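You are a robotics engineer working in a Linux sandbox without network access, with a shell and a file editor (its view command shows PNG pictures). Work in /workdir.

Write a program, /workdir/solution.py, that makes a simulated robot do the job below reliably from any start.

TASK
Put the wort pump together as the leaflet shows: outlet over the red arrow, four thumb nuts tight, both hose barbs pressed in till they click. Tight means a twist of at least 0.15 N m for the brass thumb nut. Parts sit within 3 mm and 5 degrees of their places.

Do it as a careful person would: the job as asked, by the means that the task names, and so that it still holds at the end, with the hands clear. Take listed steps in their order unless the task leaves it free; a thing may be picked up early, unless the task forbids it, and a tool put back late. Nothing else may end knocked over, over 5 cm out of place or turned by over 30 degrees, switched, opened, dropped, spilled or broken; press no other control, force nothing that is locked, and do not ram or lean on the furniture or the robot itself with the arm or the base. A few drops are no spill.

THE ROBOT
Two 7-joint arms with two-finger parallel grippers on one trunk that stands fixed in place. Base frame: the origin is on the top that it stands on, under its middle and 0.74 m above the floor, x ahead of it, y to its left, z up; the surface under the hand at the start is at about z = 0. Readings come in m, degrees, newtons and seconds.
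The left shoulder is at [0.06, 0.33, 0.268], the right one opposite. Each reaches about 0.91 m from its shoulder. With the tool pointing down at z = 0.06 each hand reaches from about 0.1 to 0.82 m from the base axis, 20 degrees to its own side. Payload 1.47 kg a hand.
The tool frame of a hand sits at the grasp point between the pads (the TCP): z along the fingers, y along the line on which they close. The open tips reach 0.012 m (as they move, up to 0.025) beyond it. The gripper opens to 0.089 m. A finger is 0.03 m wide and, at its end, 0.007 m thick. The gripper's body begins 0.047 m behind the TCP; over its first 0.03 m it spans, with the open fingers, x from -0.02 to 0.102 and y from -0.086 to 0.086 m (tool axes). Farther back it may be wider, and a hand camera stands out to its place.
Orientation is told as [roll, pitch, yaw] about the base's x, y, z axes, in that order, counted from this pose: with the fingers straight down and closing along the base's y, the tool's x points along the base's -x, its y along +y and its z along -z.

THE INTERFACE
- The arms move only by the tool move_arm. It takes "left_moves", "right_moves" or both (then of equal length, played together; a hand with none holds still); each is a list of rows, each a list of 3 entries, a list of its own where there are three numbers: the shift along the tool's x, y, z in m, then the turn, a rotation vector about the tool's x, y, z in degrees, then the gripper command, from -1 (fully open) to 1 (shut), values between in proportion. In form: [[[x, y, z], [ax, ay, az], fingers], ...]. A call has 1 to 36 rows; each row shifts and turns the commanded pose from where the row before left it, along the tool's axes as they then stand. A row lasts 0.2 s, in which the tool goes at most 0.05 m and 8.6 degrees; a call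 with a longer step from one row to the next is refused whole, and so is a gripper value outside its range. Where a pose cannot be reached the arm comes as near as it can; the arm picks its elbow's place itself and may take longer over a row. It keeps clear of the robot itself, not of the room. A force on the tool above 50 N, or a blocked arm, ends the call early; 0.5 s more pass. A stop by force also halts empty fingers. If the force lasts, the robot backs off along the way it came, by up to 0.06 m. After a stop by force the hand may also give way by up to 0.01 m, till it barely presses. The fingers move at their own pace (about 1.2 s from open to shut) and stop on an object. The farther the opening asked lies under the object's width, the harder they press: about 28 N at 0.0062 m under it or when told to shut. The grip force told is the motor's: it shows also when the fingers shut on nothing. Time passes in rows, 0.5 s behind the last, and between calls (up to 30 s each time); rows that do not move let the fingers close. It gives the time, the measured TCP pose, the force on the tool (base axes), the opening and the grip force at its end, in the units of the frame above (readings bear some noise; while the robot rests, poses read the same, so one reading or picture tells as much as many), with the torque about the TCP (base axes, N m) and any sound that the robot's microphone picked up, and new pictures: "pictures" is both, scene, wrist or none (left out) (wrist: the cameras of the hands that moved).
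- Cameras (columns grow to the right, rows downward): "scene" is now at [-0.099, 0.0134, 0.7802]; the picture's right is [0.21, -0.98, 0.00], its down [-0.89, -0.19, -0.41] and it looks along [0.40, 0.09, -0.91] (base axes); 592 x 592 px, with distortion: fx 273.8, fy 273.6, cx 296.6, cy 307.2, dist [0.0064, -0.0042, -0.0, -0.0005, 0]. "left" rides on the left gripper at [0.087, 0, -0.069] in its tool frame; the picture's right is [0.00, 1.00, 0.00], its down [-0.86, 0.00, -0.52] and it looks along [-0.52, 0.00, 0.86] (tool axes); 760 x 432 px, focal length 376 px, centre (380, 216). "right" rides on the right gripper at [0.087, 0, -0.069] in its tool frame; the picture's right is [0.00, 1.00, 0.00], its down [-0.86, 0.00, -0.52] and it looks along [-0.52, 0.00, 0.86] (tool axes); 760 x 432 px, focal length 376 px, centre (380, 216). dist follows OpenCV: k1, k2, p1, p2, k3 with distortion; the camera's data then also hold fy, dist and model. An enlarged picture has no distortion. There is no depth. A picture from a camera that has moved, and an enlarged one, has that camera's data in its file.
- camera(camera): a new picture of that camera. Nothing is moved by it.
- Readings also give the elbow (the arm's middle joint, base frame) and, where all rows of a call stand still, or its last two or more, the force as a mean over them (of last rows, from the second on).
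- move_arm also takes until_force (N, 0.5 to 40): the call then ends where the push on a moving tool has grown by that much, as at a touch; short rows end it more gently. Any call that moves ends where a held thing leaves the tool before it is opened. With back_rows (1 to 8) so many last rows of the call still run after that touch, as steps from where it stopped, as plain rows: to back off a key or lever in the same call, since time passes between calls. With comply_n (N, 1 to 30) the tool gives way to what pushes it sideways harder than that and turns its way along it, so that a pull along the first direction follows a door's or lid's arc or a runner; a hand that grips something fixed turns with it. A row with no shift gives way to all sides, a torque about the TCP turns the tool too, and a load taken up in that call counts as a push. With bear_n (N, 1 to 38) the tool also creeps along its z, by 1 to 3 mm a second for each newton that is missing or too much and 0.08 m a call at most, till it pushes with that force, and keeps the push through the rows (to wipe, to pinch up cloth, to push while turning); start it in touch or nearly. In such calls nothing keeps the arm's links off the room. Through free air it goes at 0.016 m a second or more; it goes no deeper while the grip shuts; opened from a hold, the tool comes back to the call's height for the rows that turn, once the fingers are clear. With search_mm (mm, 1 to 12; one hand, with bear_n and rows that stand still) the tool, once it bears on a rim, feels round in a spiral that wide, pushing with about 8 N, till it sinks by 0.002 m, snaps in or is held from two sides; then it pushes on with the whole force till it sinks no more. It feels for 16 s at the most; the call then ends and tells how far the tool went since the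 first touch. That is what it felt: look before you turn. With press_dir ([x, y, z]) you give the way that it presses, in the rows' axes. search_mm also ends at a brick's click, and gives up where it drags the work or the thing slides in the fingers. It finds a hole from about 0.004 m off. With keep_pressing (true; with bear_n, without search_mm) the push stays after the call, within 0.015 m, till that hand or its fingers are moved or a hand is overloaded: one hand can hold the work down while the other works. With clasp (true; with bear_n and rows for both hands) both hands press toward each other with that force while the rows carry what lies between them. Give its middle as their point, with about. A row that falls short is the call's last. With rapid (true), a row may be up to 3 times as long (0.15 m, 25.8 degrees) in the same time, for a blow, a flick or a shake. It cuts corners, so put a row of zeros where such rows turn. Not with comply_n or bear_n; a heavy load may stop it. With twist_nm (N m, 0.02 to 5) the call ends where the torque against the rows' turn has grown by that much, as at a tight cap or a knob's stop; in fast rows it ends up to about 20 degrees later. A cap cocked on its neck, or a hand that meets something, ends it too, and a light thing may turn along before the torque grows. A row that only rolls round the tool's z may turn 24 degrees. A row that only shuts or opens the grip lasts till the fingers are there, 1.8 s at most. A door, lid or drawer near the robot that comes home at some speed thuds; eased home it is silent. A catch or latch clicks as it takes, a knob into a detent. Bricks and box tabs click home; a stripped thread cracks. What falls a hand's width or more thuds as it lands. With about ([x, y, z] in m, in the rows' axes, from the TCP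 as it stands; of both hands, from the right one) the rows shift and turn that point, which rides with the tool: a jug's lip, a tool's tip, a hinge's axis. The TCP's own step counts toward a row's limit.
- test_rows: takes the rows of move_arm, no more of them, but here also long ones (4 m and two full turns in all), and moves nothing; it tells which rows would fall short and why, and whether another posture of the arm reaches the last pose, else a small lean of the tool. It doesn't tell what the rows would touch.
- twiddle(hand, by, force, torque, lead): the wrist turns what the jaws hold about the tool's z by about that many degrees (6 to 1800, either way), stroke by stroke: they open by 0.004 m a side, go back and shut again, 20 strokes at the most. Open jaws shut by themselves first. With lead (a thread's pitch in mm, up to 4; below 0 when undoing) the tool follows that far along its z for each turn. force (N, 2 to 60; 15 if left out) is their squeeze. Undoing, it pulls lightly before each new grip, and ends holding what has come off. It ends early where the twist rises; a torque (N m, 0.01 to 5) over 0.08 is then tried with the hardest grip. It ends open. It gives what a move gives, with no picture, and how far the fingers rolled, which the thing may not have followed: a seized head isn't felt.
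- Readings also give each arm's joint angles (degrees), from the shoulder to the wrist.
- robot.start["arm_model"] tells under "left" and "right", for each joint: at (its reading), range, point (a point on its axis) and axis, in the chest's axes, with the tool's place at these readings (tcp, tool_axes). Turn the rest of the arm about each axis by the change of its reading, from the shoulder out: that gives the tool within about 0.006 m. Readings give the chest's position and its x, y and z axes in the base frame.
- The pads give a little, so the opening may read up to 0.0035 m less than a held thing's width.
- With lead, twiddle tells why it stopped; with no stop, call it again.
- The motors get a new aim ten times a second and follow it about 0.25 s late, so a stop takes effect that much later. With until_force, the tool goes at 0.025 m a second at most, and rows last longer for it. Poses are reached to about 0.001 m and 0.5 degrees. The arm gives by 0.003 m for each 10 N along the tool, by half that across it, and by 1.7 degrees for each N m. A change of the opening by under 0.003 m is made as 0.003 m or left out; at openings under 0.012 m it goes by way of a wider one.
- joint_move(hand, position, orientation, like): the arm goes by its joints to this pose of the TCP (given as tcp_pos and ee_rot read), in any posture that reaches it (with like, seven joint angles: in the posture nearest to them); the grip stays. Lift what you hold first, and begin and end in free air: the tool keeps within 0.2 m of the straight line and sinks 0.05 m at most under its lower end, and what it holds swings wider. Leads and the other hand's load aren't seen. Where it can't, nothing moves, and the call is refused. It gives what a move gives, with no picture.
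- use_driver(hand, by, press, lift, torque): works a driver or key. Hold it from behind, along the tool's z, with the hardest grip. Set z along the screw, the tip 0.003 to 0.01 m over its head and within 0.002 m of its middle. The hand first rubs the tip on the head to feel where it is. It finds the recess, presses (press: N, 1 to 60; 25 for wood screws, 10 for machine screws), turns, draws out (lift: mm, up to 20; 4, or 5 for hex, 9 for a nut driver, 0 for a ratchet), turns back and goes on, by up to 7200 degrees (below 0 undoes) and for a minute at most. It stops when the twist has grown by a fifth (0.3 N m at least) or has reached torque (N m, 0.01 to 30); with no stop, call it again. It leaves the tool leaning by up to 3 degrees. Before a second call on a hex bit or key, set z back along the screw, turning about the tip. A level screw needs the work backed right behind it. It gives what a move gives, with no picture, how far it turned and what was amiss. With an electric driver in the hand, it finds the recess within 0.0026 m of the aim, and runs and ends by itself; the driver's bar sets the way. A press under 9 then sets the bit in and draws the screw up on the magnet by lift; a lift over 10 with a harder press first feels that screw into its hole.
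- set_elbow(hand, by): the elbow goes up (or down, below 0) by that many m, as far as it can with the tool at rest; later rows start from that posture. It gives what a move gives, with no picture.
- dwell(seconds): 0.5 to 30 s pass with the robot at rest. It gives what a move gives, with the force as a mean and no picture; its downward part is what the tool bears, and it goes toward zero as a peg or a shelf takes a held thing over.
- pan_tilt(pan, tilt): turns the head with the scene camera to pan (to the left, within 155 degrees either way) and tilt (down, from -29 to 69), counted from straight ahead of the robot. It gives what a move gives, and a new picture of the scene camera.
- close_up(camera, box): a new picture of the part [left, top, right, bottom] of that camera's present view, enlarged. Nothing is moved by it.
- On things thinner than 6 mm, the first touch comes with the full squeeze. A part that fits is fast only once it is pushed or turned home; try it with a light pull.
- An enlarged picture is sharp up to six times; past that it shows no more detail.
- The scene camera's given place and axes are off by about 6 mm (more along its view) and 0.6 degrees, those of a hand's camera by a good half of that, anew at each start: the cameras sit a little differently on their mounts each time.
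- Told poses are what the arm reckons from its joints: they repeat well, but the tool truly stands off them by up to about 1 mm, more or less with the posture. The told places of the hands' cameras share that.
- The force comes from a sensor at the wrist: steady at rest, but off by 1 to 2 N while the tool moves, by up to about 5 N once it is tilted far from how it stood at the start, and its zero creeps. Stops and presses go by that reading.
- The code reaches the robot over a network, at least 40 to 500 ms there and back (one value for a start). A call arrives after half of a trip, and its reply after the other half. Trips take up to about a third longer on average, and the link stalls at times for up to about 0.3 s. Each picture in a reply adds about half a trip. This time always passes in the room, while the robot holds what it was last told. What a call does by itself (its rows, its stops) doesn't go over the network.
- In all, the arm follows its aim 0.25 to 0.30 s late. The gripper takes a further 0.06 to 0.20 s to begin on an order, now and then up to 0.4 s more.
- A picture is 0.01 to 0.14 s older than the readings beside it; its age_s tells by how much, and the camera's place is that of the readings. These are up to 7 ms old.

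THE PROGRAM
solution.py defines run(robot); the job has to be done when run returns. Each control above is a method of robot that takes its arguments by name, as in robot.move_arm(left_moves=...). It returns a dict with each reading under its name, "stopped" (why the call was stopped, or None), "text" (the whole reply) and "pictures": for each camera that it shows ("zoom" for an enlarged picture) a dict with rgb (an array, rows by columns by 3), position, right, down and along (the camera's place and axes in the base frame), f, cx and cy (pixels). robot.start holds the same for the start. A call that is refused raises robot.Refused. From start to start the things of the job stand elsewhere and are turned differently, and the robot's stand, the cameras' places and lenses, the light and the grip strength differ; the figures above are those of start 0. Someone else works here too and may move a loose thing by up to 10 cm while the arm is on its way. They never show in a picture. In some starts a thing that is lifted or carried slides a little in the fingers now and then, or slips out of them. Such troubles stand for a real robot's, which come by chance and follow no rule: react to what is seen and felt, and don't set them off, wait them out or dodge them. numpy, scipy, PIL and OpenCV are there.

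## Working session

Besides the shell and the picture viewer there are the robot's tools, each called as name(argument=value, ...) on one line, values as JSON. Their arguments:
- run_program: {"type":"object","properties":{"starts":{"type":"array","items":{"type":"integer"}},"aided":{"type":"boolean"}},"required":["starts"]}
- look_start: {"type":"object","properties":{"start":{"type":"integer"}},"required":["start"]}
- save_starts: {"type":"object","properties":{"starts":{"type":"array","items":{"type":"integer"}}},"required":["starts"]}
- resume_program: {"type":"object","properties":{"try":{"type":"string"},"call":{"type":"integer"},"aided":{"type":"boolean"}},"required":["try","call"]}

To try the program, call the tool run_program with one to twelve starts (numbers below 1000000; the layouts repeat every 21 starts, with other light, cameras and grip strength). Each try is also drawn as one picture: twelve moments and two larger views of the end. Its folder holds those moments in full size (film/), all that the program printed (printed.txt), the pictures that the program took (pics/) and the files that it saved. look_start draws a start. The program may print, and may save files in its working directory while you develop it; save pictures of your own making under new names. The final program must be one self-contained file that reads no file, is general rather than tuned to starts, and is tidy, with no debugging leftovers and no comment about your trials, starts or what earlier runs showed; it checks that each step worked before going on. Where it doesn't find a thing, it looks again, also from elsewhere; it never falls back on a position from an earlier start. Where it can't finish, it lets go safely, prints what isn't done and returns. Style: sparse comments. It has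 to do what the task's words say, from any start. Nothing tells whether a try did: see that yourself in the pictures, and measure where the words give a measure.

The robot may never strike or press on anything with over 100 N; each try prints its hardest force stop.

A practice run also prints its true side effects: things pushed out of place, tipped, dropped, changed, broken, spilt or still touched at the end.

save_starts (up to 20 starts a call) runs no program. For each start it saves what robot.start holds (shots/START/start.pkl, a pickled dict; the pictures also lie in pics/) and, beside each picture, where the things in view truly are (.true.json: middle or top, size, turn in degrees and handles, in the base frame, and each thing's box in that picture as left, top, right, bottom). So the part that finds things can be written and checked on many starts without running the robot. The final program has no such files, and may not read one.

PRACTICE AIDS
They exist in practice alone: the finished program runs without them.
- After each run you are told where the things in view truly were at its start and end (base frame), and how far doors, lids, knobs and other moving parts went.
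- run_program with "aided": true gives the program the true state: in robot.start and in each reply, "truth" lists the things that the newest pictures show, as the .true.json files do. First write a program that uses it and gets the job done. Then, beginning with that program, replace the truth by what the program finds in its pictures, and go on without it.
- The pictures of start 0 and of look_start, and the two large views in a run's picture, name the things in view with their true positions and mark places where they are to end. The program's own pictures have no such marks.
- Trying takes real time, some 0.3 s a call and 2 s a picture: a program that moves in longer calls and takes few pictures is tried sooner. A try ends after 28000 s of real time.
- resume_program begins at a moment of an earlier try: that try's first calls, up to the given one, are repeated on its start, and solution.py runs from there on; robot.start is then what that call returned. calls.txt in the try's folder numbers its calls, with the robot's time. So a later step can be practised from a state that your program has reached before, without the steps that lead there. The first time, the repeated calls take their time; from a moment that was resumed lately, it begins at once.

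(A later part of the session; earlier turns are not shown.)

```bash
cd /workdir && cat src/1*.py src/20_shapes.py
```

```text
import copy
from dataclasses import dataclass

import cv2
import numpy as np
from scipy.optimize import least_squares
from scipy.sparse.csgraph import dijkstra
from scipy.spatial.transform import Rotation

HANDS = ("left", "right")
UP = np.array([0.0, 0.0, 1.0])
FINGERS_DOWN = np.diag([-1.0, 1.0, -1.0])
CAMERA_AT = np.array([0.087, 0.0, -0.069])
CAMERA_LOOK = np.array([-0.5183, 0.0, 0.8552])
FULL_OPEN = 0.089


# ---------------------------------------------------------------- geometry

def unit(v):
    v = np.asarray(v, float)
    return v / np.maximum(np.linalg.norm(v, axis=-1, keepdims=True), 1e-12)


def wrap(degrees, period=360.0):
    return (degrees + period / 2) % period - period / 2


def turn(axis, degrees):
    return Rotation.from_rotvec(np.radians(degrees) * unit(axis)).as_matrix()


def yawed(degrees):
    c, s = np.cos(np.radians(degrees)), np.sin(np.radians(degrees))
    return np.array([[c, -s, 0], [s, c, 0], [0, 0, 1.0]])


def heading(v):
    return float(np.degrees(np.arctan2(v[1], v[0])))


def frame(R=np.eye(3), p=(0, 0, 0)):
    T = np.eye(4)
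    T[:3, :3], T[:3, 3] = R, p
    return T


def shifted(T, by):
    return frame(T[:3, :3], T[:3, 3] + by)


def apply(T, points):
    return np.asarray(points, float) @ T[:3, :3].T + T[:3, 3]


def inverse(T):
    return frame(T[:3, :3].T, -T[:3, :3].T @ T[:3, 3])


def angle_between(A, B):
    return float(np.degrees(np.arccos(np.clip((np.trace(A[:3, :3].T @ B[:3, :3]) - 1) / 2, -1, 1))))


def tool_axes(yaw, lean=0.0):
    """Fingers down; a positive lean lifts the camera's side of the hand."""
    return yawed(yaw) @ FINGERS_DOWN @ turn((0, 1, 0), lean)


def tip_reach(width):
    """How far the finger tips stand out beyond the TCP at this opening."""
    return float(np.sqrt(0.055 ** 2 - (width / 2 - 0.0085) ** 2) - 0.0295)


# ---------------------------------------------------------------- kinematics

class Arm:
    """Batched forward and inverse kinematics from the robot's own arm model."""

    def __init__(self, model, chest):
        self.at = np.array(model["at"], float)
        self.low, self.high = np.array(model["range"], float).T
        self.points = np.array(model["point"], float) + chest
        self.axes = unit(model["axis"])
        u, _, vt = np.linalg.svd(np.array(model["tool_axes"], float).T)
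        self.tool = frame(u @ vt, np.array(model["tcp"]) + chest)
        self.base = self.points[0] * [1, 1, 0]
        self.sense = np.sign(self.axes[0, 2])
        self.cross = np.array([np.cross(np.eye(3), a) for a in self.axes])

    def forward(self, q):
        """Joint points, joint axes and tool frames for joint angles of shape (n, 7)."""
        delta = np.radians(np.atleast_2d(q) - self.at)
        n = len(delta)
        R, t = np.tile(np.eye(3), (n, 1, 1)), np.zeros((n, 3))
        points, axes = np.empty((n, 7, 3)), np.empty((n, 7, 3))
        for i, K in enumerate(self.cross):
            points[:, i], axes[:, i] = R @ self.points[i] + t, R @ self.axes[i]
            a = delta[:, i, None, None]
            R = R @ (np.eye(3) + np.sin(a) * K + (1 - np.cos(a)) * (K @ K))
            t = points[:, i] - R @ self.points[i]
        T = np.tile(np.eye(4), (n, 1, 1))
        T[:, :3, :3], T[:, :3, 3] = R @ self.tool[:3, :3], R @ self.tool[:3, 3] + t
        return points, axes, T

    def solve(self, goals, q, locked=None, rounds=25):
        """Joint angles near q for each goal frame, and which of them reach it."""
        q = np.array(q, float)
        live = np.arange(len(q))
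        reached = np.zeros(len(q), bool)
        for _ in range(rounds):
            points, axes, T = self.forward(q[live])
            spin = Rotation.from_matrix(goals[live, :3, :3] @ T[:, :3, :3].transpose(0, 2, 1)).as_rotvec()
            error = np.hstack([goals[live, :3, 3] - T[:, :3, 3], 0.3 * spin])
            size = np.linalg.norm(error, axis=1)
            J = np.concatenate([np.cross(axes, T[:, None, :3, 3] - points), 0.3 * axes], 2)
            if locked is not None:
                J[:, locked] = 0
            damping = (1e-5 + 0.05 * size ** 2)[:, None, None] * np.eye(6)
            step = np.degrees(J @ np.linalg.solve(J.transpose(0, 2, 1) @ J + damping, error[..., None]))[..., 0]
            step *= np.minimum(1, 25 / (np.abs(step).max(1, keepdims=True) + 1e-9))
            q[live] = np.clip(q[live] + step, self.low + 1, self.high - 1)
            reached[live] = size < 3e-4
            live = live[size >= 3e-4]
            if not len(live):
                break
        return q, reached

    def postures(self, goals, swivels):
        """Elbow-up solutions for each goal and each swivel of the upper arm: (goal index, angles)."""
        index = np.repeat(np.arange(len(goals)), len(swivels))
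        goals = np.asarray(goals)[index]
        wrist = goals[:, :3, 3] - 0.247 * goals[:, :3, 2] - self.base
        reach = np.hypot(wrist[:, 0], wrist[:, 1])
        q = np.zeros((len(goals), 7))
        q[:, 2] = np.tile(swivels, len(goals) // len(swivels))
        q[:, 0] = self.sense * np.degrees(np.arctan2(wrist[:, 1], wrist[:, 0])) - 0.8 * q[:, 2]
        q[:, 1] = np.interp(reach, (0.2, 0.45, 0.7), (-35, 5, 55))
        q[:, 3] = np.interp(reach, (0.2, 0.45, 0.7), (160, 125, 55))
        q[:, 5] = 180 - q[:, 3] - q[:, 1]
        q = np.clip(q, self.low + 1, self.high - 1)
        _, axes, T = self.forward(q)
        sine = (np.cross(T[:, :3, 1], goals[:, :3, 1]) * axes[:, 6]).sum(1)
        q[:, 6] = np.degrees(np.arctan2(sine, (T[:, :3, 1] * goals[:, :3, 1]).sum(1)))
        q, reached = self.solve(goals, q, locked=2)
        return index[reached], q[reached]


# ---------------------------------------------------------------- shapes

class Solid:
    """A box or a cylinder, given by a frame and half sizes, with or without a bore along its z."""

    def __init__(self, T, half, cylinder=False, margin=0.0, bore=0.0):
        self.T, self.half, self.cylinder, self.margin, self.bore = T, np.asarray(half, float), cylinder, margin, bore

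    def at(self, T, margin=0.0):
        return Solid(T @ self.T, self.half, self.cylinder, self.margin + margin, self.bore)

    def local(self, points):
        return (points - self.T[:3, 3]) @ self.T[:3, :3]

    def distance(self, points):
        p = self.local(points)
        x, y, z = p[..., 0], p[..., 1], np.abs(p[..., 2]) - self.half[2]
        if self.cylinder:
            x = np.hypot(x, y) - self.half[0]
            y = np.minimum(x, 0)
        else:
            x, y = np.abs(x) - self.half[0], np.abs(y) - self.half[1]
        outside = np.sqrt(np.maximum(x, 0) ** 2 + np.maximum(y, 0) ** 2 + np.maximum(z, 0) ** 2)
        distance = outside + np.minimum(np.maximum(np.maximum(x, y), z), 0)
        if self.bore:
            distance = np.maximum(distance, self.bore - np.hypot(p[..., 0], p[..., 1]))
        return distance - self.margin

    def hides(self, eye, points):
        """Which of the points this solid hides from the eye."""
        half = self.half + self.margin - np.minimum(0.0002, 0.4 * self.half)
        start = self.local(eye)
        ray = self.local(points) - start + 1e-12
        near, far = (-half - start) / ray, (half - start) / ray
        enter, leave = np.minimum(near, far), np.maximum(near, far)
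        if self.cylinder:
            a, b = (ray[:, :2] ** 2).sum(1), ray[:, :2] @ start[:2]
            square = b * b - a * (start[:2] @ start[:2] - half[0] ** 2)
            root = np.sqrt(np.maximum(square, 0))
            enter[:, 0], leave[:, 0] = (-b - root) / a, (-b + root) / a
        enter, leave = np.maximum(enter.max(1), 0), np.minimum(leave.min(1), 1)
        if not self.bore:
            return enter < leave
        widest = np.maximum(*(np.linalg.norm(start[:2] + t[:, None] * ray[:, :2], axis=1) for t in (enter, leave)))
        return (enter < leave) & (widest > self.bore + 0.0002)

    def corners(self):
        a = np.radians(np.arange(45, 405, 22.5 if self.cylinder else 90))
        ring = np.c_[np.cos(a), np.sin(a), np.ones_like(a)] * (1 if self.cylinder else (2 ** 0.5, 2 ** 0.5, 1))
        return apply(self.T, np.vstack([ring, ring * (1, 1, -1)]) * self.half)


class Balls:
    def __init__(self, centres, radii):
        self.centres, self.radii = centres, radii

    def hides(self, eye, points):
        rays, offsets = points - eye, self.centres - eye
        t = np.clip(rays @ offsets.T / (rays ** 2).sum(1, keepdims=True), 0, 1)
        misses = np.linalg.norm(t[..., None] * rays[:, None] - offsets, axis=2)
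        return ((misses < self.radii) & (t > 0)).any(1)


def box(low, high, margin=0.0, bore=0.0):
    low, high = np.array(low, float), np.array(high, float)
    return Solid(frame(p=(low + high) / 2), (high - low) / 2, False, margin, bore)


def post(radius, bottom, top, x=0.0, y=0.0, margin=0.0, bore=0.0):
    return Solid(frame(p=(x, y, (bottom + top) / 2)), (radius, radius, (top - bottom) / 2), True, margin, bore)


class Shape:
    """A part's solids and the edges that show in a picture. Sizes are given in mm."""

    def __init__(self, height, radius, symmetry=0):
        self.height, self.radius, self.symmetry = height / 1000, radius / 1000, symmetry
        self.middle = UP * self.height / 2
        self.solids, self.cones = [], []
        self.points, self.tangents = np.zeros((0, 3)), np.zeros((0, 3))
        self.spacing = float(np.clip(radius / 9, 1.2, 5))

    def _add(self, points, tangents):
        self.points = np.vstack([self.points, np.array(points) / 1000])
        self.tangents = np.vstack([self.tangents, tangents])
        return self

    def rings(self, *circles, x=0, y=0):
        for r, z in circles:
            a = np.linspace(0, 2 * np.pi, max(14, int(2 * np.pi * r / self.spacing)), endpoint=False)
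            self._add(np.c_[x + r * np.cos(a), y + r * np.sin(a), z + 0 * a], np.c_[-np.sin(a), np.cos(a), 0 * a])
        return self

    def lathe(self, *profile, x=0, y=0, bore=0, edges=True):
        for (r0, z0), (r1, z1) in zip(profile, profile[1:]):
            if z1 > z0:
                self.solids.append(post(*np.array([min(r0, r1), z0, z1, x, y]) / 1000, bore=bore / 1000))
            if edges and z1 > z0 + 2:
                self.cones.append((x, y, r0, z0, r1, z1))
        return self.rings(*profile, x=x, y=y) if edges else self

    def slab(self, x0, x1, y0, y1, z0, z1, bore=0, edges=True):
        self.solids.append(box(np.array([x0, y0, z0]) / 1000, np.array([x1, y1, z1]) / 1000, bore=bore / 1000))
        corners = np.array([(x0, y0), (x1, y0), (x1, y1), (x0, y1), (x0, y0)], float)
        for z in (z0, z1) if edges else ():
            for a, b in zip(corners, corners[1:]):
                t = np.linspace(0.04, 0.96, int(np.linalg.norm(b - a) / self.spacing))[:, None]
                self._add(np.c_[a + t * (b - a), z + 0 * t], np.tile([*unit(b - a), 0], (len(t), 1)))
        return self

    def bolt_holes(self, *circles):
        for x, y in STUDS_MM:
            self.rings(*circles, x=x, y=y)
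        return self

    def edges(self, eye):
        """Points and tangents of the edges that an eye sees, all in the part's frame."""
        points, tangents = [self.points], [self.tangents]
        for x, y, r0, z0, r1, z1 in self.cones:
            towards = eye[:2] * 1000 - (x, y)
            spread = np.arccos(min(1, r0 / max(np.linalg.norm(towards), 1e-6)))
            t = np.linspace(0.1, 0.9, max(2, int((z1 - z0) / self.spacing)))[:, None]
            for a in np.arctan2(towards[1], towards[0]) + np.array([spread, -spread]):
                p, q = (np.array([x + r * np.cos(a), y + r * np.sin(a), z]) for r, z in ((r0, z0), (r1, z1)))
                points.append((p + t * (q - p)) / 1000)
                tangents.append(np.tile(unit(q - p), (len(t), 1)))
        points, tangents = np.vstack(points), np.vstack(tangents)
        seen = ~hidden(self.solids, eye, points) & (np.abs((unit(points - eye) * tangents).sum(1)) < 0.93)
        return points[seen], tangents[seen]


def hidden(solids, eye, points):
    result = np.zeros(len(points), bool)
    for solid in solids:
        result |= solid.hides(eye, points)
    return result


STUDS_MM = ((34, 34), (-34, -34), (34, -34), (-34, 34))


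def build_shapes():
    motor = (Shape(131, 60, 360).slab(-75, 75, -60, 60, 0, 8).lathe((37, 8), (37, 78), bore=18.8, edges=False)
             .slab(-44, 44, -44, 44, 78, 88, bore=18.8).rings((18.8, 88)))
    for x, y in STUDS_MM:
        motor.lathe((3, 88), (3, 130), (2, 131), x=x, y=y)
    barb = Shape(45, 14).lathe((5.3, 0), (6.45, 1.1), (6.45, 12), (10, 12), (11, 13), (11, 23), (10, 24), (6.5, 24),
                               (5, 31), (6.5, 31), (5, 38), (6.5, 38), (4.9, 45))
    return {
        "motor": motor,
        "board": Shape(28, 110, 360).slab(-100, 100, -85, 85, 0, 28)
        .rings((7.5, 28), x=-70, y=55).rings((7.5, 28), y=55),
        "housing": Shape(50, 40, 360).lathe((18, 0), (18, 22), bore=14.5, edges=False)
        .slab(-44, 44, -44, 44, 22, 28, bore=14.5).bolt_holes((3.7, 28))
        .lathe((29, 28), (29, 40), (24.6, 40), (24.6, 46), bore=21.5).rings((21.5, 46))
        .slab(29, 52, -6.5, 6.5, 26, 39, edges=False).lathe((11, 24), (11, 49.7), x=62).rings((6.9, 49.8), x=62),
        "shaft": Shape(48, 9).lathe((3.4, 0), (4, 0.6), (4, 47.4), (3.4, 48)),
        "washer": Shape(5, 11).lathe((10.5, 0), (11, 0.5), (11, 4.5), (10.5, 5))
        .rings((5.1, 5), (5.1, 0)),
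        "impeller": Shape(23, 20).lathe((13, 0), (13, 13), (20, 13), (20, 15), (8, 15), (8, 23))
        .rings((4.6, 22.8), (4.6, 0.2)),
        "seal": Shape(6, 29).lathe((29, 0.4), (29, 5.6), bore=25).rings((25.2, 5.7)),
        "sleeve": Shape(18, 9).lathe((6.4, 0), (7, 0.6), (7, 17.4), (6.4, 18)).rings((4, 18), (4, 0)),
        "cover": Shape(28, 40, 90).slab(-44, 44, -44, 44, 0, 8).bolt_holes((3.7, 8))
        .lathe((12, 8), (12, 27.6)).rings((6.9, 27.7)),
        "nut": Shape(16, 11).lathe((8, 0), (8, 4), (10.3, 4), (11.2, 4.9), (11.2, 15.2), (10.3, 16))
        .rings((3.8, 16), (3.8, 0)),
        "red barb": barb,
        "blue barb": barb,
    }


SHAPES = build_shapes()
REVERSIBLE = ("shaft", "washer", "seal", "sleeve")


class Part:
    """A part in its frame. One that may have fallen is doubtful till it has been located from several sides."""

    def __init__(self, kind, T, score=0.0):
        self.kind, self.T, self.shape, self.score = kind, T, SHAPES[kind], score
        self.seat = None
        self.doubtful = self.located = False

    @property
    def middle(self):
        return apply(self.T, self.shape.middle)

    @property
    def tilt(self):
        return float(np.degrees(np.arccos(np.clip(self.T[2, 2], -1, 1))))

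    @property
    def bottom(self):
        return min(solid.corners()[:, 2].min() for solid in self.solids())

    def solids(self, margin=0.0):
        return [solid.at(self.T, margin) for solid in self.shape.solids]


def posed(kind, R, middle):
    return frame(R, middle - R @ SHAPES[kind].middle)


class Stack:
    """The motor with the parts on it, as one shape."""

    middle, radius = SHAPES["motor"].middle, SHAPES["motor"].radius

    def __init__(self, fitted):
        self.members = [(SHAPES["motor"], np.eye(4))] + [(part.shape, part.seat) for part in fitted]

    def edges(self, eye):
        solids = [[s.at(seat) for s in shape.solids] for shape, seat in self.members]
        points, tangents = [], []
        for i, (shape, seat) in enumerate(self.members):
            p, t = shape.edges(apply(inverse(seat), eye))
            p, t = apply(seat, p), t @ seat[:3, :3].T
            seen = ~hidden([s for group in solids[:i] + solids[i + 1:] for s in group], eye, p)
            points.append(p[seen])
            tangents.append(t[seen])
        return np.vstack(points), np.vstack(tangents)
```

```bash
cd /workdir && cat src/30_space.py src/40_vision.py
```

```text
# ---------------------------------------------------------------- free space

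BENCH = (0.85, 1.2)
LEAFLET_WIDTH, LEAFLET_SLANT, LEAFLET_LEAN = 0.42, 0.30, 25.0
TABLE = box((-3, -3, -1), (3, 3, 0))
CLUTTER = box((-3, -3, -1), (3, 3, 0.025))
SELF_BERTH = 0.027
CAMERA_MAST = [post(0.056, 0, 0.07, margin=0.004), box((-0.1, -0.03, 0.07), (0.07, 0.03, 0.112), 0.003),
               post(0.038, 0.07, 0.125, x=-0.092, margin=0.003),
               Solid(frame(turn((0, 1, 0), -13), (-0.085, 0, 0.45)), (0.034, 0.018, 0.37), margin=0.004),
               box((-0.2, -0.08, 0.72), (-0.05, 0.08, 0.9))]


def hand_balls(width, shut_to=None):
    """Balls (x, y, z, radius) in the tool frame that fill the gripper and its camera."""
    h, tip = width / 2, tip_reach(shut_to or width)
    balls = [(0, 0, -0.14, 0.046), (0.093, 0, -0.086, 0.028), (0.06, 0, -0.105, 0.018), (-0.046, 0, -0.106, 0.022)]
    for s in (1, -1):
        balls += [(x, s * (h + 0.0035), tip - z, 0.004)
                  for x in (-0.011, -0.004, 0.004, 0.011) for z in (0.004, 0.012)]
        balls += [(x, s * (h + 0.008), tip - z, 0.009) for x in (-0.008, 0.008) for z in (0.026, 0.039)]
        balls += [(x, s * (h + 0.011), tip - 0.055, 0.013) for x in (-0.006, 0.006)]
        balls += [(0, s * (0.045 + 0.65 * h), -0.057, 0.018), (0, s * 0.026, -0.074, 0.035),
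                  (0, s * 0.018, -0.11, 0.041), (-0.049, s * 0.008, -0.088, 0.015), (0, s * 0.045, -0.168, 0.013)]
    return np.array(balls)


def finger_solids(tool, width):
    h, tip = width / 2, tip_reach(width)
    solids = []
    for s in (1, -1):
        for thick, z0, z1 in ((0.008, tip - 0.02, tip), (0.019, tip - 0.07, tip - 0.016)):
            y0, y1 = sorted((s * (h + 0.001), s * (h + thick)))
            solids.append(box((-0.015, y0, z0), (0.015, y1, z1), 0.0008).at(tool))
    return solids


def placed_balls(tools, balls):
    tools = np.asarray(tools)
    return np.einsum("nij,mj->nmi", tools[:, :3, :3], balls[:, :3]) + tools[:, None, :3, 3]


def link_balls(arm, q):
    """Centres (n, m, 3) and radii of balls along the links, the column and upper arm first; and the tool frames."""
    points, axes, tools = arm.forward(q)
    shoulder, upper, elbow, wrist, flange = (points[:, i] for i in (0, 2, 3, 4, 6))
    fore = wrist + axes[:, 4] * ((elbow - wrist) * axes[:, 4]).sum(1, keepdims=True)
    knuckle = flange - 0.097 * tools[:, :3, 2]
    bulge = 0.07 * arm.sense * axes[:, 1]
    balls = [(shoulder * (1, 1, k), r) for k, r in ((0.0, 0.064), (0.25, 0.054), (0.5, 0.054), (0.75, 0.054))]
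    balls += [(shoulder, 0.058), (shoulder + bulge, 0.062)]
    balls += [(shoulder + (upper - shoulder) * k + bulge * b, 0.056) for k, b in ((0.3, 0.95), (0.5, 0.25), (0.75, 0))]
    balls += [(elbow + s * 0.045 * axes[:, 3], 0.056) for s in (1, -1)]
    balls += [(fore + (wrist - fore) * k, 0.05) for k in (0.05, 0.25, 0.45, 0.65, 0.83)]
    balls += [(wrist + s * 0.025 * axes[:, 5], 0.048) for s in (1, -1)]
    balls += [(knuckle, 0.048), ((knuckle + flange) / 2, 0.042)]
    return np.stack([b[0] for b in balls], 1), np.array([b[1] for b in balls]), tools


def gap_to_solids(centres, radii, solids):
    """Least gap between each row of balls and any of the solids."""
    gap = np.full(len(centres), 0.2)
    flat = centres.reshape(-1, 3)
    floor = (centres[..., 2] - radii).min(0)
    for solid in solids:
        top = solid.T[2, 3] + np.abs(solid.T[2, :3]) @ solid.half + solid.margin
        near = floor < top + 0.06
        if len(flat) and near.any():
            gap = np.minimum(gap, (solid.distance(centres[:, near]) - radii[near]).min(1))
    return gap


def gap_between(centres, radii, others, other_radii):
    square = ((centres ** 2).sum(-1)[:, :, None] + (others ** 2).sum(-1)[:, None, :]
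              - 2 * centres @ others.transpose(0, 2, 1))
    return (np.sqrt(np.maximum(square, 0)) - radii[:, None] - other_radii).min((1, 2))


def arm_balls(arm, q, balls):
    links, radii, tools = link_balls(arm, q)
    return np.hstack([links, placed_balls(tools, balls)]), np.r_[radii, balls[:, 3]]


def arm_gaps(arm, q, balls, solids, other):
    """For each posture, the least gap of the links and of the hand to the solids, the other arm and itself."""
    links, radii, tools = link_balls(arm, q)
    hand = placed_balls(tools, balls)
    link_gaps = [gap_to_solids(links[:, 4:], radii[4:], solids),
                 gap_between(links[:, 4:], radii[4:], *other) - SELF_BERTH / 2,
                 gap_between(links[:, -4:], radii[-4:], links[:, :7], radii[:7]) + 0.012]
    hand_gaps = [gap_to_solids(hand, balls[:, 3], solids)]
    for centres, sizes in (other, (links[:, :9], radii[:9])):
        hand_gaps.append(gap_between(hand, balls[:, 3], centres, sizes + SELF_BERTH * (np.arange(len(sizes)) > 0)))
    return np.min(link_gaps, 0), np.min(hand_gaps, 0)


def find_route(arm, start, goal, gaps, wanted):
    """Postures that lead from start to goal by straight joint moves with room to spare, or None."""
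    ends = np.array([start, goal], float)
    end_gaps = gaps(ends)

    def passable(a, b):
        q = np.linspace(a, b, max(3, int(np.abs(b - a).max() / 3) + 2))
        away = np.abs(q[:, None] - ends).max(2)
        need = np.minimum(wanted, (np.minimum(end_gaps, wanted) - 0.004 + 0.0007 * away).min(1))
        return bool((gaps(q) >= need).all())

    if passable(*ends):
        return [ends[1]]
    rng = np.random.default_rng(1)
    tools = arm.forward(ends)[2]
    offsets = np.c_[rng.normal(0, 0.06, (60, 2)), rng.uniform(0.01, 0.22, 60)]
    goals = np.array([shifted(tools[i % 2], d) for i, d in enumerate(offsets)])
    near, reached = arm.solve(goals, ends[np.arange(60) % 2])
    free = ends[0] + rng.uniform(-0.2, 1.2, (260, 7)) * (ends[1] - ends[0])
    free[:, 0] += rng.normal(0, 25, 260)
    free[:, 1], free[:, 3] = rng.uniform(-60, 15, 260), rng.uniform(85, 150, 260)
    free[:, 4] *= 0.5
    free[:, 5] = 180 - free[:, 1] - free[:, 3]
    nodes = np.clip(np.vstack([near[reached], free]), arm.low + 3, arm.high - 3)
    nodes = np.vstack([ends, nodes[gaps(nodes) > min(wanted, end_gaps.min() + 0.01)][:140]])
    heights = arm.forward(nodes)[2][:, 2, 3]
    length = (np.linalg.norm((nodes[:, None] - nodes) * (1, 1, 0.6, 1, 0.5, 0.5, 0.3), axis=2)
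              + 80 * np.abs(heights[:, None] + heights))
    checked = set()
    for _ in range(400):
        total, before = dijkstra(length, indices=0, return_predecessors=True)
        if not np.isfinite(total[1]):
            break
        path = [1]
        while path[0]:
            path.insert(0, before[path[0]])
        for a, b in zip(path, path[1:]):
            if (a, b) not in checked and not passable(nodes[a], nodes[b]):
                length[a, b] = length[b, a] = np.inf
                break
            checked.add((a, b))
        else:
            return list(nodes[path[1:]])
    return None


# ---------------------------------------------------------------- pictures

BENCH_GREEN = np.array([-0.21, -0.22], np.float32)


class View:
    """A picture with its camera, and the things that are known to stand in its way."""

    def __init__(self, picture, mount=np.eye(4), blockers=()):
        self.blockers = list(blockers)
        self.rgb = np.ascontiguousarray(picture["rgb"][..., :3])
        u, _, vt = np.linalg.svd(np.stack([picture[k] for k in ("right", "down", "along")], 1))
        self.T = frame(u @ vt, picture["position"]) @ mount
        self.eye = self.T[:3, 3]
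        self.f = float(picture["f"])
        self.centre = np.array([picture["cx"], picture["cy"]], float) - 0.5
        self.size = np.array(self.rgb.shape[1::-1])
        self.smooth = cv2.GaussianBlur(np.log(self.rgb.astype(np.float32) + 25), (0, 0), 0.9)
        self.grain = float(np.median(np.linalg.norm(np.diff(self.smooth[::4], axis=1), axis=2)))
        self.fields = {}

    def behind(self, solids):
        """The same view with more things in the way."""
        view = copy.copy(self)
        view.blockers = self.blockers + list(solids)
        return view

    def project(self, points):
        q = (np.asarray(points) - self.eye) @ self.T[:3, :3]
        return self.centre + self.f * q[..., :2] / np.maximum(q[..., 2:], 1e-3)

    def rays(self, pixels):
        q = (np.asarray(pixels, float) - self.centre) / self.f
        return unit(np.concatenate([q, np.ones_like(q[..., :1])], -1) @ self.T[:3, :3].T)

    def hit(self, pixels, z):
        """Where the rays through these pixels meet the level plane at height z."""
        rays = self.rays(pixels)
        return self.eye + rays * (z - self.eye[2]) / np.minimum(rays[..., 2:], -1e-3)

    def contains(self, pixels, border=3):
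        return ((pixels >= border) & (pixels < self.size - 1 - border)).all(-1)

    def scale(self, point):
        """Pixels per metre at this point."""
        return self.f / max((point - self.eye) @ self.T[:3, 2], 0.02)

    def shows(self, points, border=3):
        return self.contains(self.project(points), border) & ~hidden(self.blockers, self.eye, points)

    def outline(self, shape, T):
        """A shape's edge points that show, their pixels and normals, and what share of its edges they are."""
        points, tangents = shape.edges(apply(inverse(T), self.eye))
        shown = self.shows(apply(T, points))
        points, tangents = points[shown], tangents[shown]
        pixels = self.project(apply(T, points))
        along = unit(self.project(apply(T, points + 1e-4 * tangents)) - pixels)
        return points, pixels, along[:, ::-1] * (1, -1), float(shown.mean())

    def nearest_edges(self, pixels, normals, radius):
        """The likeliest edge along each normal, with a weight from 0 to 1."""
        t = np.arange(-radius - 1, radius + 1.01, 0.5)
        grid = (pixels[:, None] + t[:, None] * normals[:, None]).astype(np.float32)
        strip = cv2.remap(self.smooth, grid[..., 0], grid[..., 1], cv2.INTER_CUBIC, borderMode=cv2.BORDER_REPLICATE)
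        slope = np.linalg.norm(strip[:, 2:] - strip[:, :-2], axis=2)
        before, middle, after, t = slope[:, :-2], slope[:, 1:-1], slope[:, 2:], t[2:-2]
        peaks = (middle >= before) & (middle >= after)
        best = np.arange(len(pixels)), np.argmax(peaks * np.sqrt(middle) * np.exp(-(t / radius) ** 2), 1)
        a, b, c = before[best], middle[best], after[best]
        offset = t[best[1]] + 0.25 * np.clip((a - c) / (a - 2 * b + c - 1e-9), -2, 2)
        weight = np.clip((b - 1.5 * self.grain - 0.008) / 0.05, 0, 1) * peaks[best] * self.contains(pixels)
        return pixels + offset[:, None] * normals, weight

    def field(self, step):
        """Edge strength times the doubled edge angle, as complex numbers, at one pixel for each step."""
        if step not in self.fields:
            small = cv2.resize(self.smooth, None, fx=1 / step, fy=1 / step, interpolation=cv2.INTER_AREA)
            gradient = cv2.Sobel(small, -1, 1, 0, scale=1 / 8) + 1j * cv2.Sobel(small, -1, 0, 1, scale=1 / 8)
            doubled = (gradient ** 2).sum(2)
            doubled /= np.abs(doubled) + (0.035 + 1.5 * self.grain) ** 2
            self.fields[step] = doubled.astype(np.complex64)
        return self.fields[step]


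def align(view, shape, T, reach, plane=UP):
    """Slide the shape by up to reach within a plane to where its edges match best: (match, frame)."""
    middle = apply(T, shape.middle)
    scale = view.scale(middle)
    step = int(np.clip(round(scale * max(shape.radius / 40, 0.0005)), 1, 8))
    _, pixels, normals, shown = view.outline(shape, T)
    if len(pixels) < 15 or shown < 0.15:
        return 0.0, T
    r = int(reach * scale / step) + 1
    field = np.pad(view.field(step), r + 1)
    cells = np.round((pixels + 0.5) / step - 0.5).astype(int) + 1
    total = np.zeros((2 * r + 1, 2 * r + 1), np.complex64)
    for (u, v), n in zip(cells, ((normals @ (1, -1j)) ** 2).astype(np.complex64)):
        total += n * field[v:v + 2 * r + 1, u:u + 2 * r + 1]
    v, u = np.unravel_index(np.argmax(total.real), total.shape)
    ray = view.rays(view.project(middle) + step * np.array([u - r, v - r]))
    moved = view.eye + ray * ((middle - view.eye) @ plane) / (ray @ plane)
    return float(total.real[v, u] / len(cells) * np.sqrt(shown)), shifted(T, moved - middle)


def adjust(shape, views, place, spread, radii, start=0):
    """Parameters x, of the given spread, for which the frames place(x) lay the shape on the views' edges.

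    Also gives the share of the shape's edges that were found."""
    spread = np.asarray(spread, float)
    free = np.flatnonzero(spread)
    x, share = np.zeros(len(spread)) + start, 0.0
    slack = max(1.1, 0.00033 * views[0].scale(place(x)[0][:3, 3]))
    for radius in np.maximum(radii, 1.8 * slack):
        matches = []
        for view, T in zip(views, place(x)):
            points, pixels, normals, _ = view.outline(shape, T)
            if len(points) < 12:
                return x, 0.0
            matches.append((points, normals, *view.nearest_edges(pixels, normals, radius)))
        weight = np.concatenate([m[3] for m in matches])

        def misses(y):
            return np.concatenate([((view.project(apply(T, points)) - hits) * normals).sum(1)
                                   for view, T, (points, normals, hits, _) in zip(views, place(y), matches)])

        miss = misses(x)
        J = np.stack([(misses(x + 0.01 * spread * (np.arange(len(x)) == i)) - miss) * 100 for i in free], 1)
        step = np.zeros(len(free))
        for softness in (2, 1.4, 1, 1):
            w = weight / (1 + ((miss + J @ step) / (softness * max(0.6, radius / 4))) ** 2) / 4
            step = np.linalg.solve(J.T @ (w[:, None] * J) + np.eye(len(free)),
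                                   -J.T @ (w * miss) - x[free] / spread[free])
        x[free] += step * spread[free]
        share = float(np.mean(weight * (np.abs(miss + J @ step) < slack)))
    return x, share


def nudged(T, x, axes=np.eye(3), pivot=(0, 0, 0)):
    """The frame shifted by x[:3] and turned by x[3:] degrees about its pivot, both along the given axes."""
    R = Rotation.from_rotvec(np.radians(axes @ x[3:6])).as_matrix()
    about = apply(T, pivot)
    return frame(R @ T[:3, :3], about + R @ (T[:3, 3] - about) + axes @ x[:3])


def fit(view, shape, T, spread, axes=np.eye(3), reach=0.0015):
    """Refine a frame on one view: (share of edges found, frame)."""
    pivot = shape.middle
    first = max(3.0, reach * view.scale(T[:3, 3]))
    radii = [first, first] + [max(2.5, first / k) for k in (1.6, 2.5, 4)] + [2]
    x, share = adjust(shape, [view], lambda y: [nudged(T, y, axes, pivot)], spread, radii)
    return share, nudged(T, x, axes, pivot)


def chroma(rgb):
    """Red and blue against green, as logarithms, with the camera's colour cast taken out by the bench's green."""
    logs = np.log(cv2.GaussianBlur(rgb.astype(np.float32), (0, 0), 1.0) + 6)
    colour = logs[..., ::2] - logs[..., 1:2]
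    sample, bench = colour[::4, ::4].reshape(-1, 2), BENCH_GREEN
    for window in (0.15, 0.1, 0.07):
        near = sample[np.linalg.norm(sample - bench, axis=1) < window]
        if len(near) > 200:
            bench = np.median(near, 0)
    return colour - bench + BENCH_GREEN


def greenness(rgb):
    colour = chroma(rgb)
    return (colour.sum(2) < 0.6 * BENCH_GREEN.sum()) & (colour.max(2) < -0.06)


def from_above(views, cell=0.005, extent=1.2):
    """Table points on a grid, and for each whether a view shows green there (1), something else (0) or nothing."""
    ticks = np.arange(-extent, extent, cell)
    grid = np.stack([*np.meshgrid(ticks, ticks, indexing="ij"), np.zeros((len(ticks),) * 2)], -1)
    green = np.full(grid.shape[:2], np.nan)
    for view in views:
        pixels = view.project(grid)
        inside = view.contains(pixels)
        u, v = np.round(pixels[inside]).astype(int).T
        green[inside] = np.fmax(green[inside], greenness(view.rgb)[v, u])
    return grid, green


def find_bench(view):
    """The bench's frame: origin in the middle of its edge at the wall, x toward the wall."""
    grid, green = from_above([view])
    mask = cv2.morphologyEx((green == 1).astype(np.uint8), cv2.MORPH_OPEN, np.ones((4, 4), np.uint8))
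    _, labels, stats, centres = cv2.connectedComponentsWithStats(mask)
    main = 1 + np.argmax(stats[1:, 4])
    keep = [i for i in range(1, len(stats))
            if stats[i, 4] > 40 and np.linalg.norm(centres[i] - centres[main]) < 150]
    points = grid[np.isin(labels, keep)][::3]
    best = None
    for yaw in np.arange(-90, 90, 0.5):
        local = points @ yawed(yaw)
        low, high = np.percentile(local[:, :2], (0.1, 99.9), axis=0)
        cost = np.maximum(high - low - BENCH, 0).sum() * 3 + (high - low).sum()
        if best is None or cost < best[0]:
            best = cost, frame(yawed(yaw), yawed(yaw) @ (high[0], (low[1] + high[1]) / 2, 0))
    return best[1]


def find_leaflet(view, bench):
    """The leaflet's frame: origin in the middle of its foot, z up along its face, x into it."""
    green = cv2.GaussianBlur(greenness(view.rgb).astype(np.float32), (0, 0), 0.8)
    half, lean = LEAFLET_WIDTH / 2, turn((0, 1, 0), LEAFLET_LEAN)
    along, up = np.linspace(-half, half, 40), np.linspace(0.01, 0.14, 10)
    rim = np.vstack([np.c_[0 * along, along, 0 * along], np.c_[0 * up, 0 * up + half, up],
                     np.c_[0 * up, 0 * up - half, up]])
    outward = np.repeat([(0, 0, -1), (0, 1, 0), (0, -1, 0)], (40, 10, 10), 0) * 0.007
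    offsets = np.stack(np.meshgrid(np.arange(-0.36, -0.1, 0.005), np.arange(-0.4, 0.4, 0.005), [0.0]), -1)
    offsets = apply(bench, offsets.reshape(-1, 3))
    best = None
    for yaw in np.arange(-16, 17, 2):
        R = bench[:3, :3] @ yawed(yaw) @ lean
        score = 0
        for sign in (1, -1):
            pixels = view.project(offsets[:, None] + (rim + sign * outward) @ R.T).astype(np.float32)
            score = score + sign * cv2.remap(green, pixels[..., 0], pixels[..., 1], cv2.INTER_LINEAR).sum(1)
        if best is None or score.max() > best[0]:
            best = score.max(), frame(R, offsets[np.argmax(score)])
    return best[1]
```

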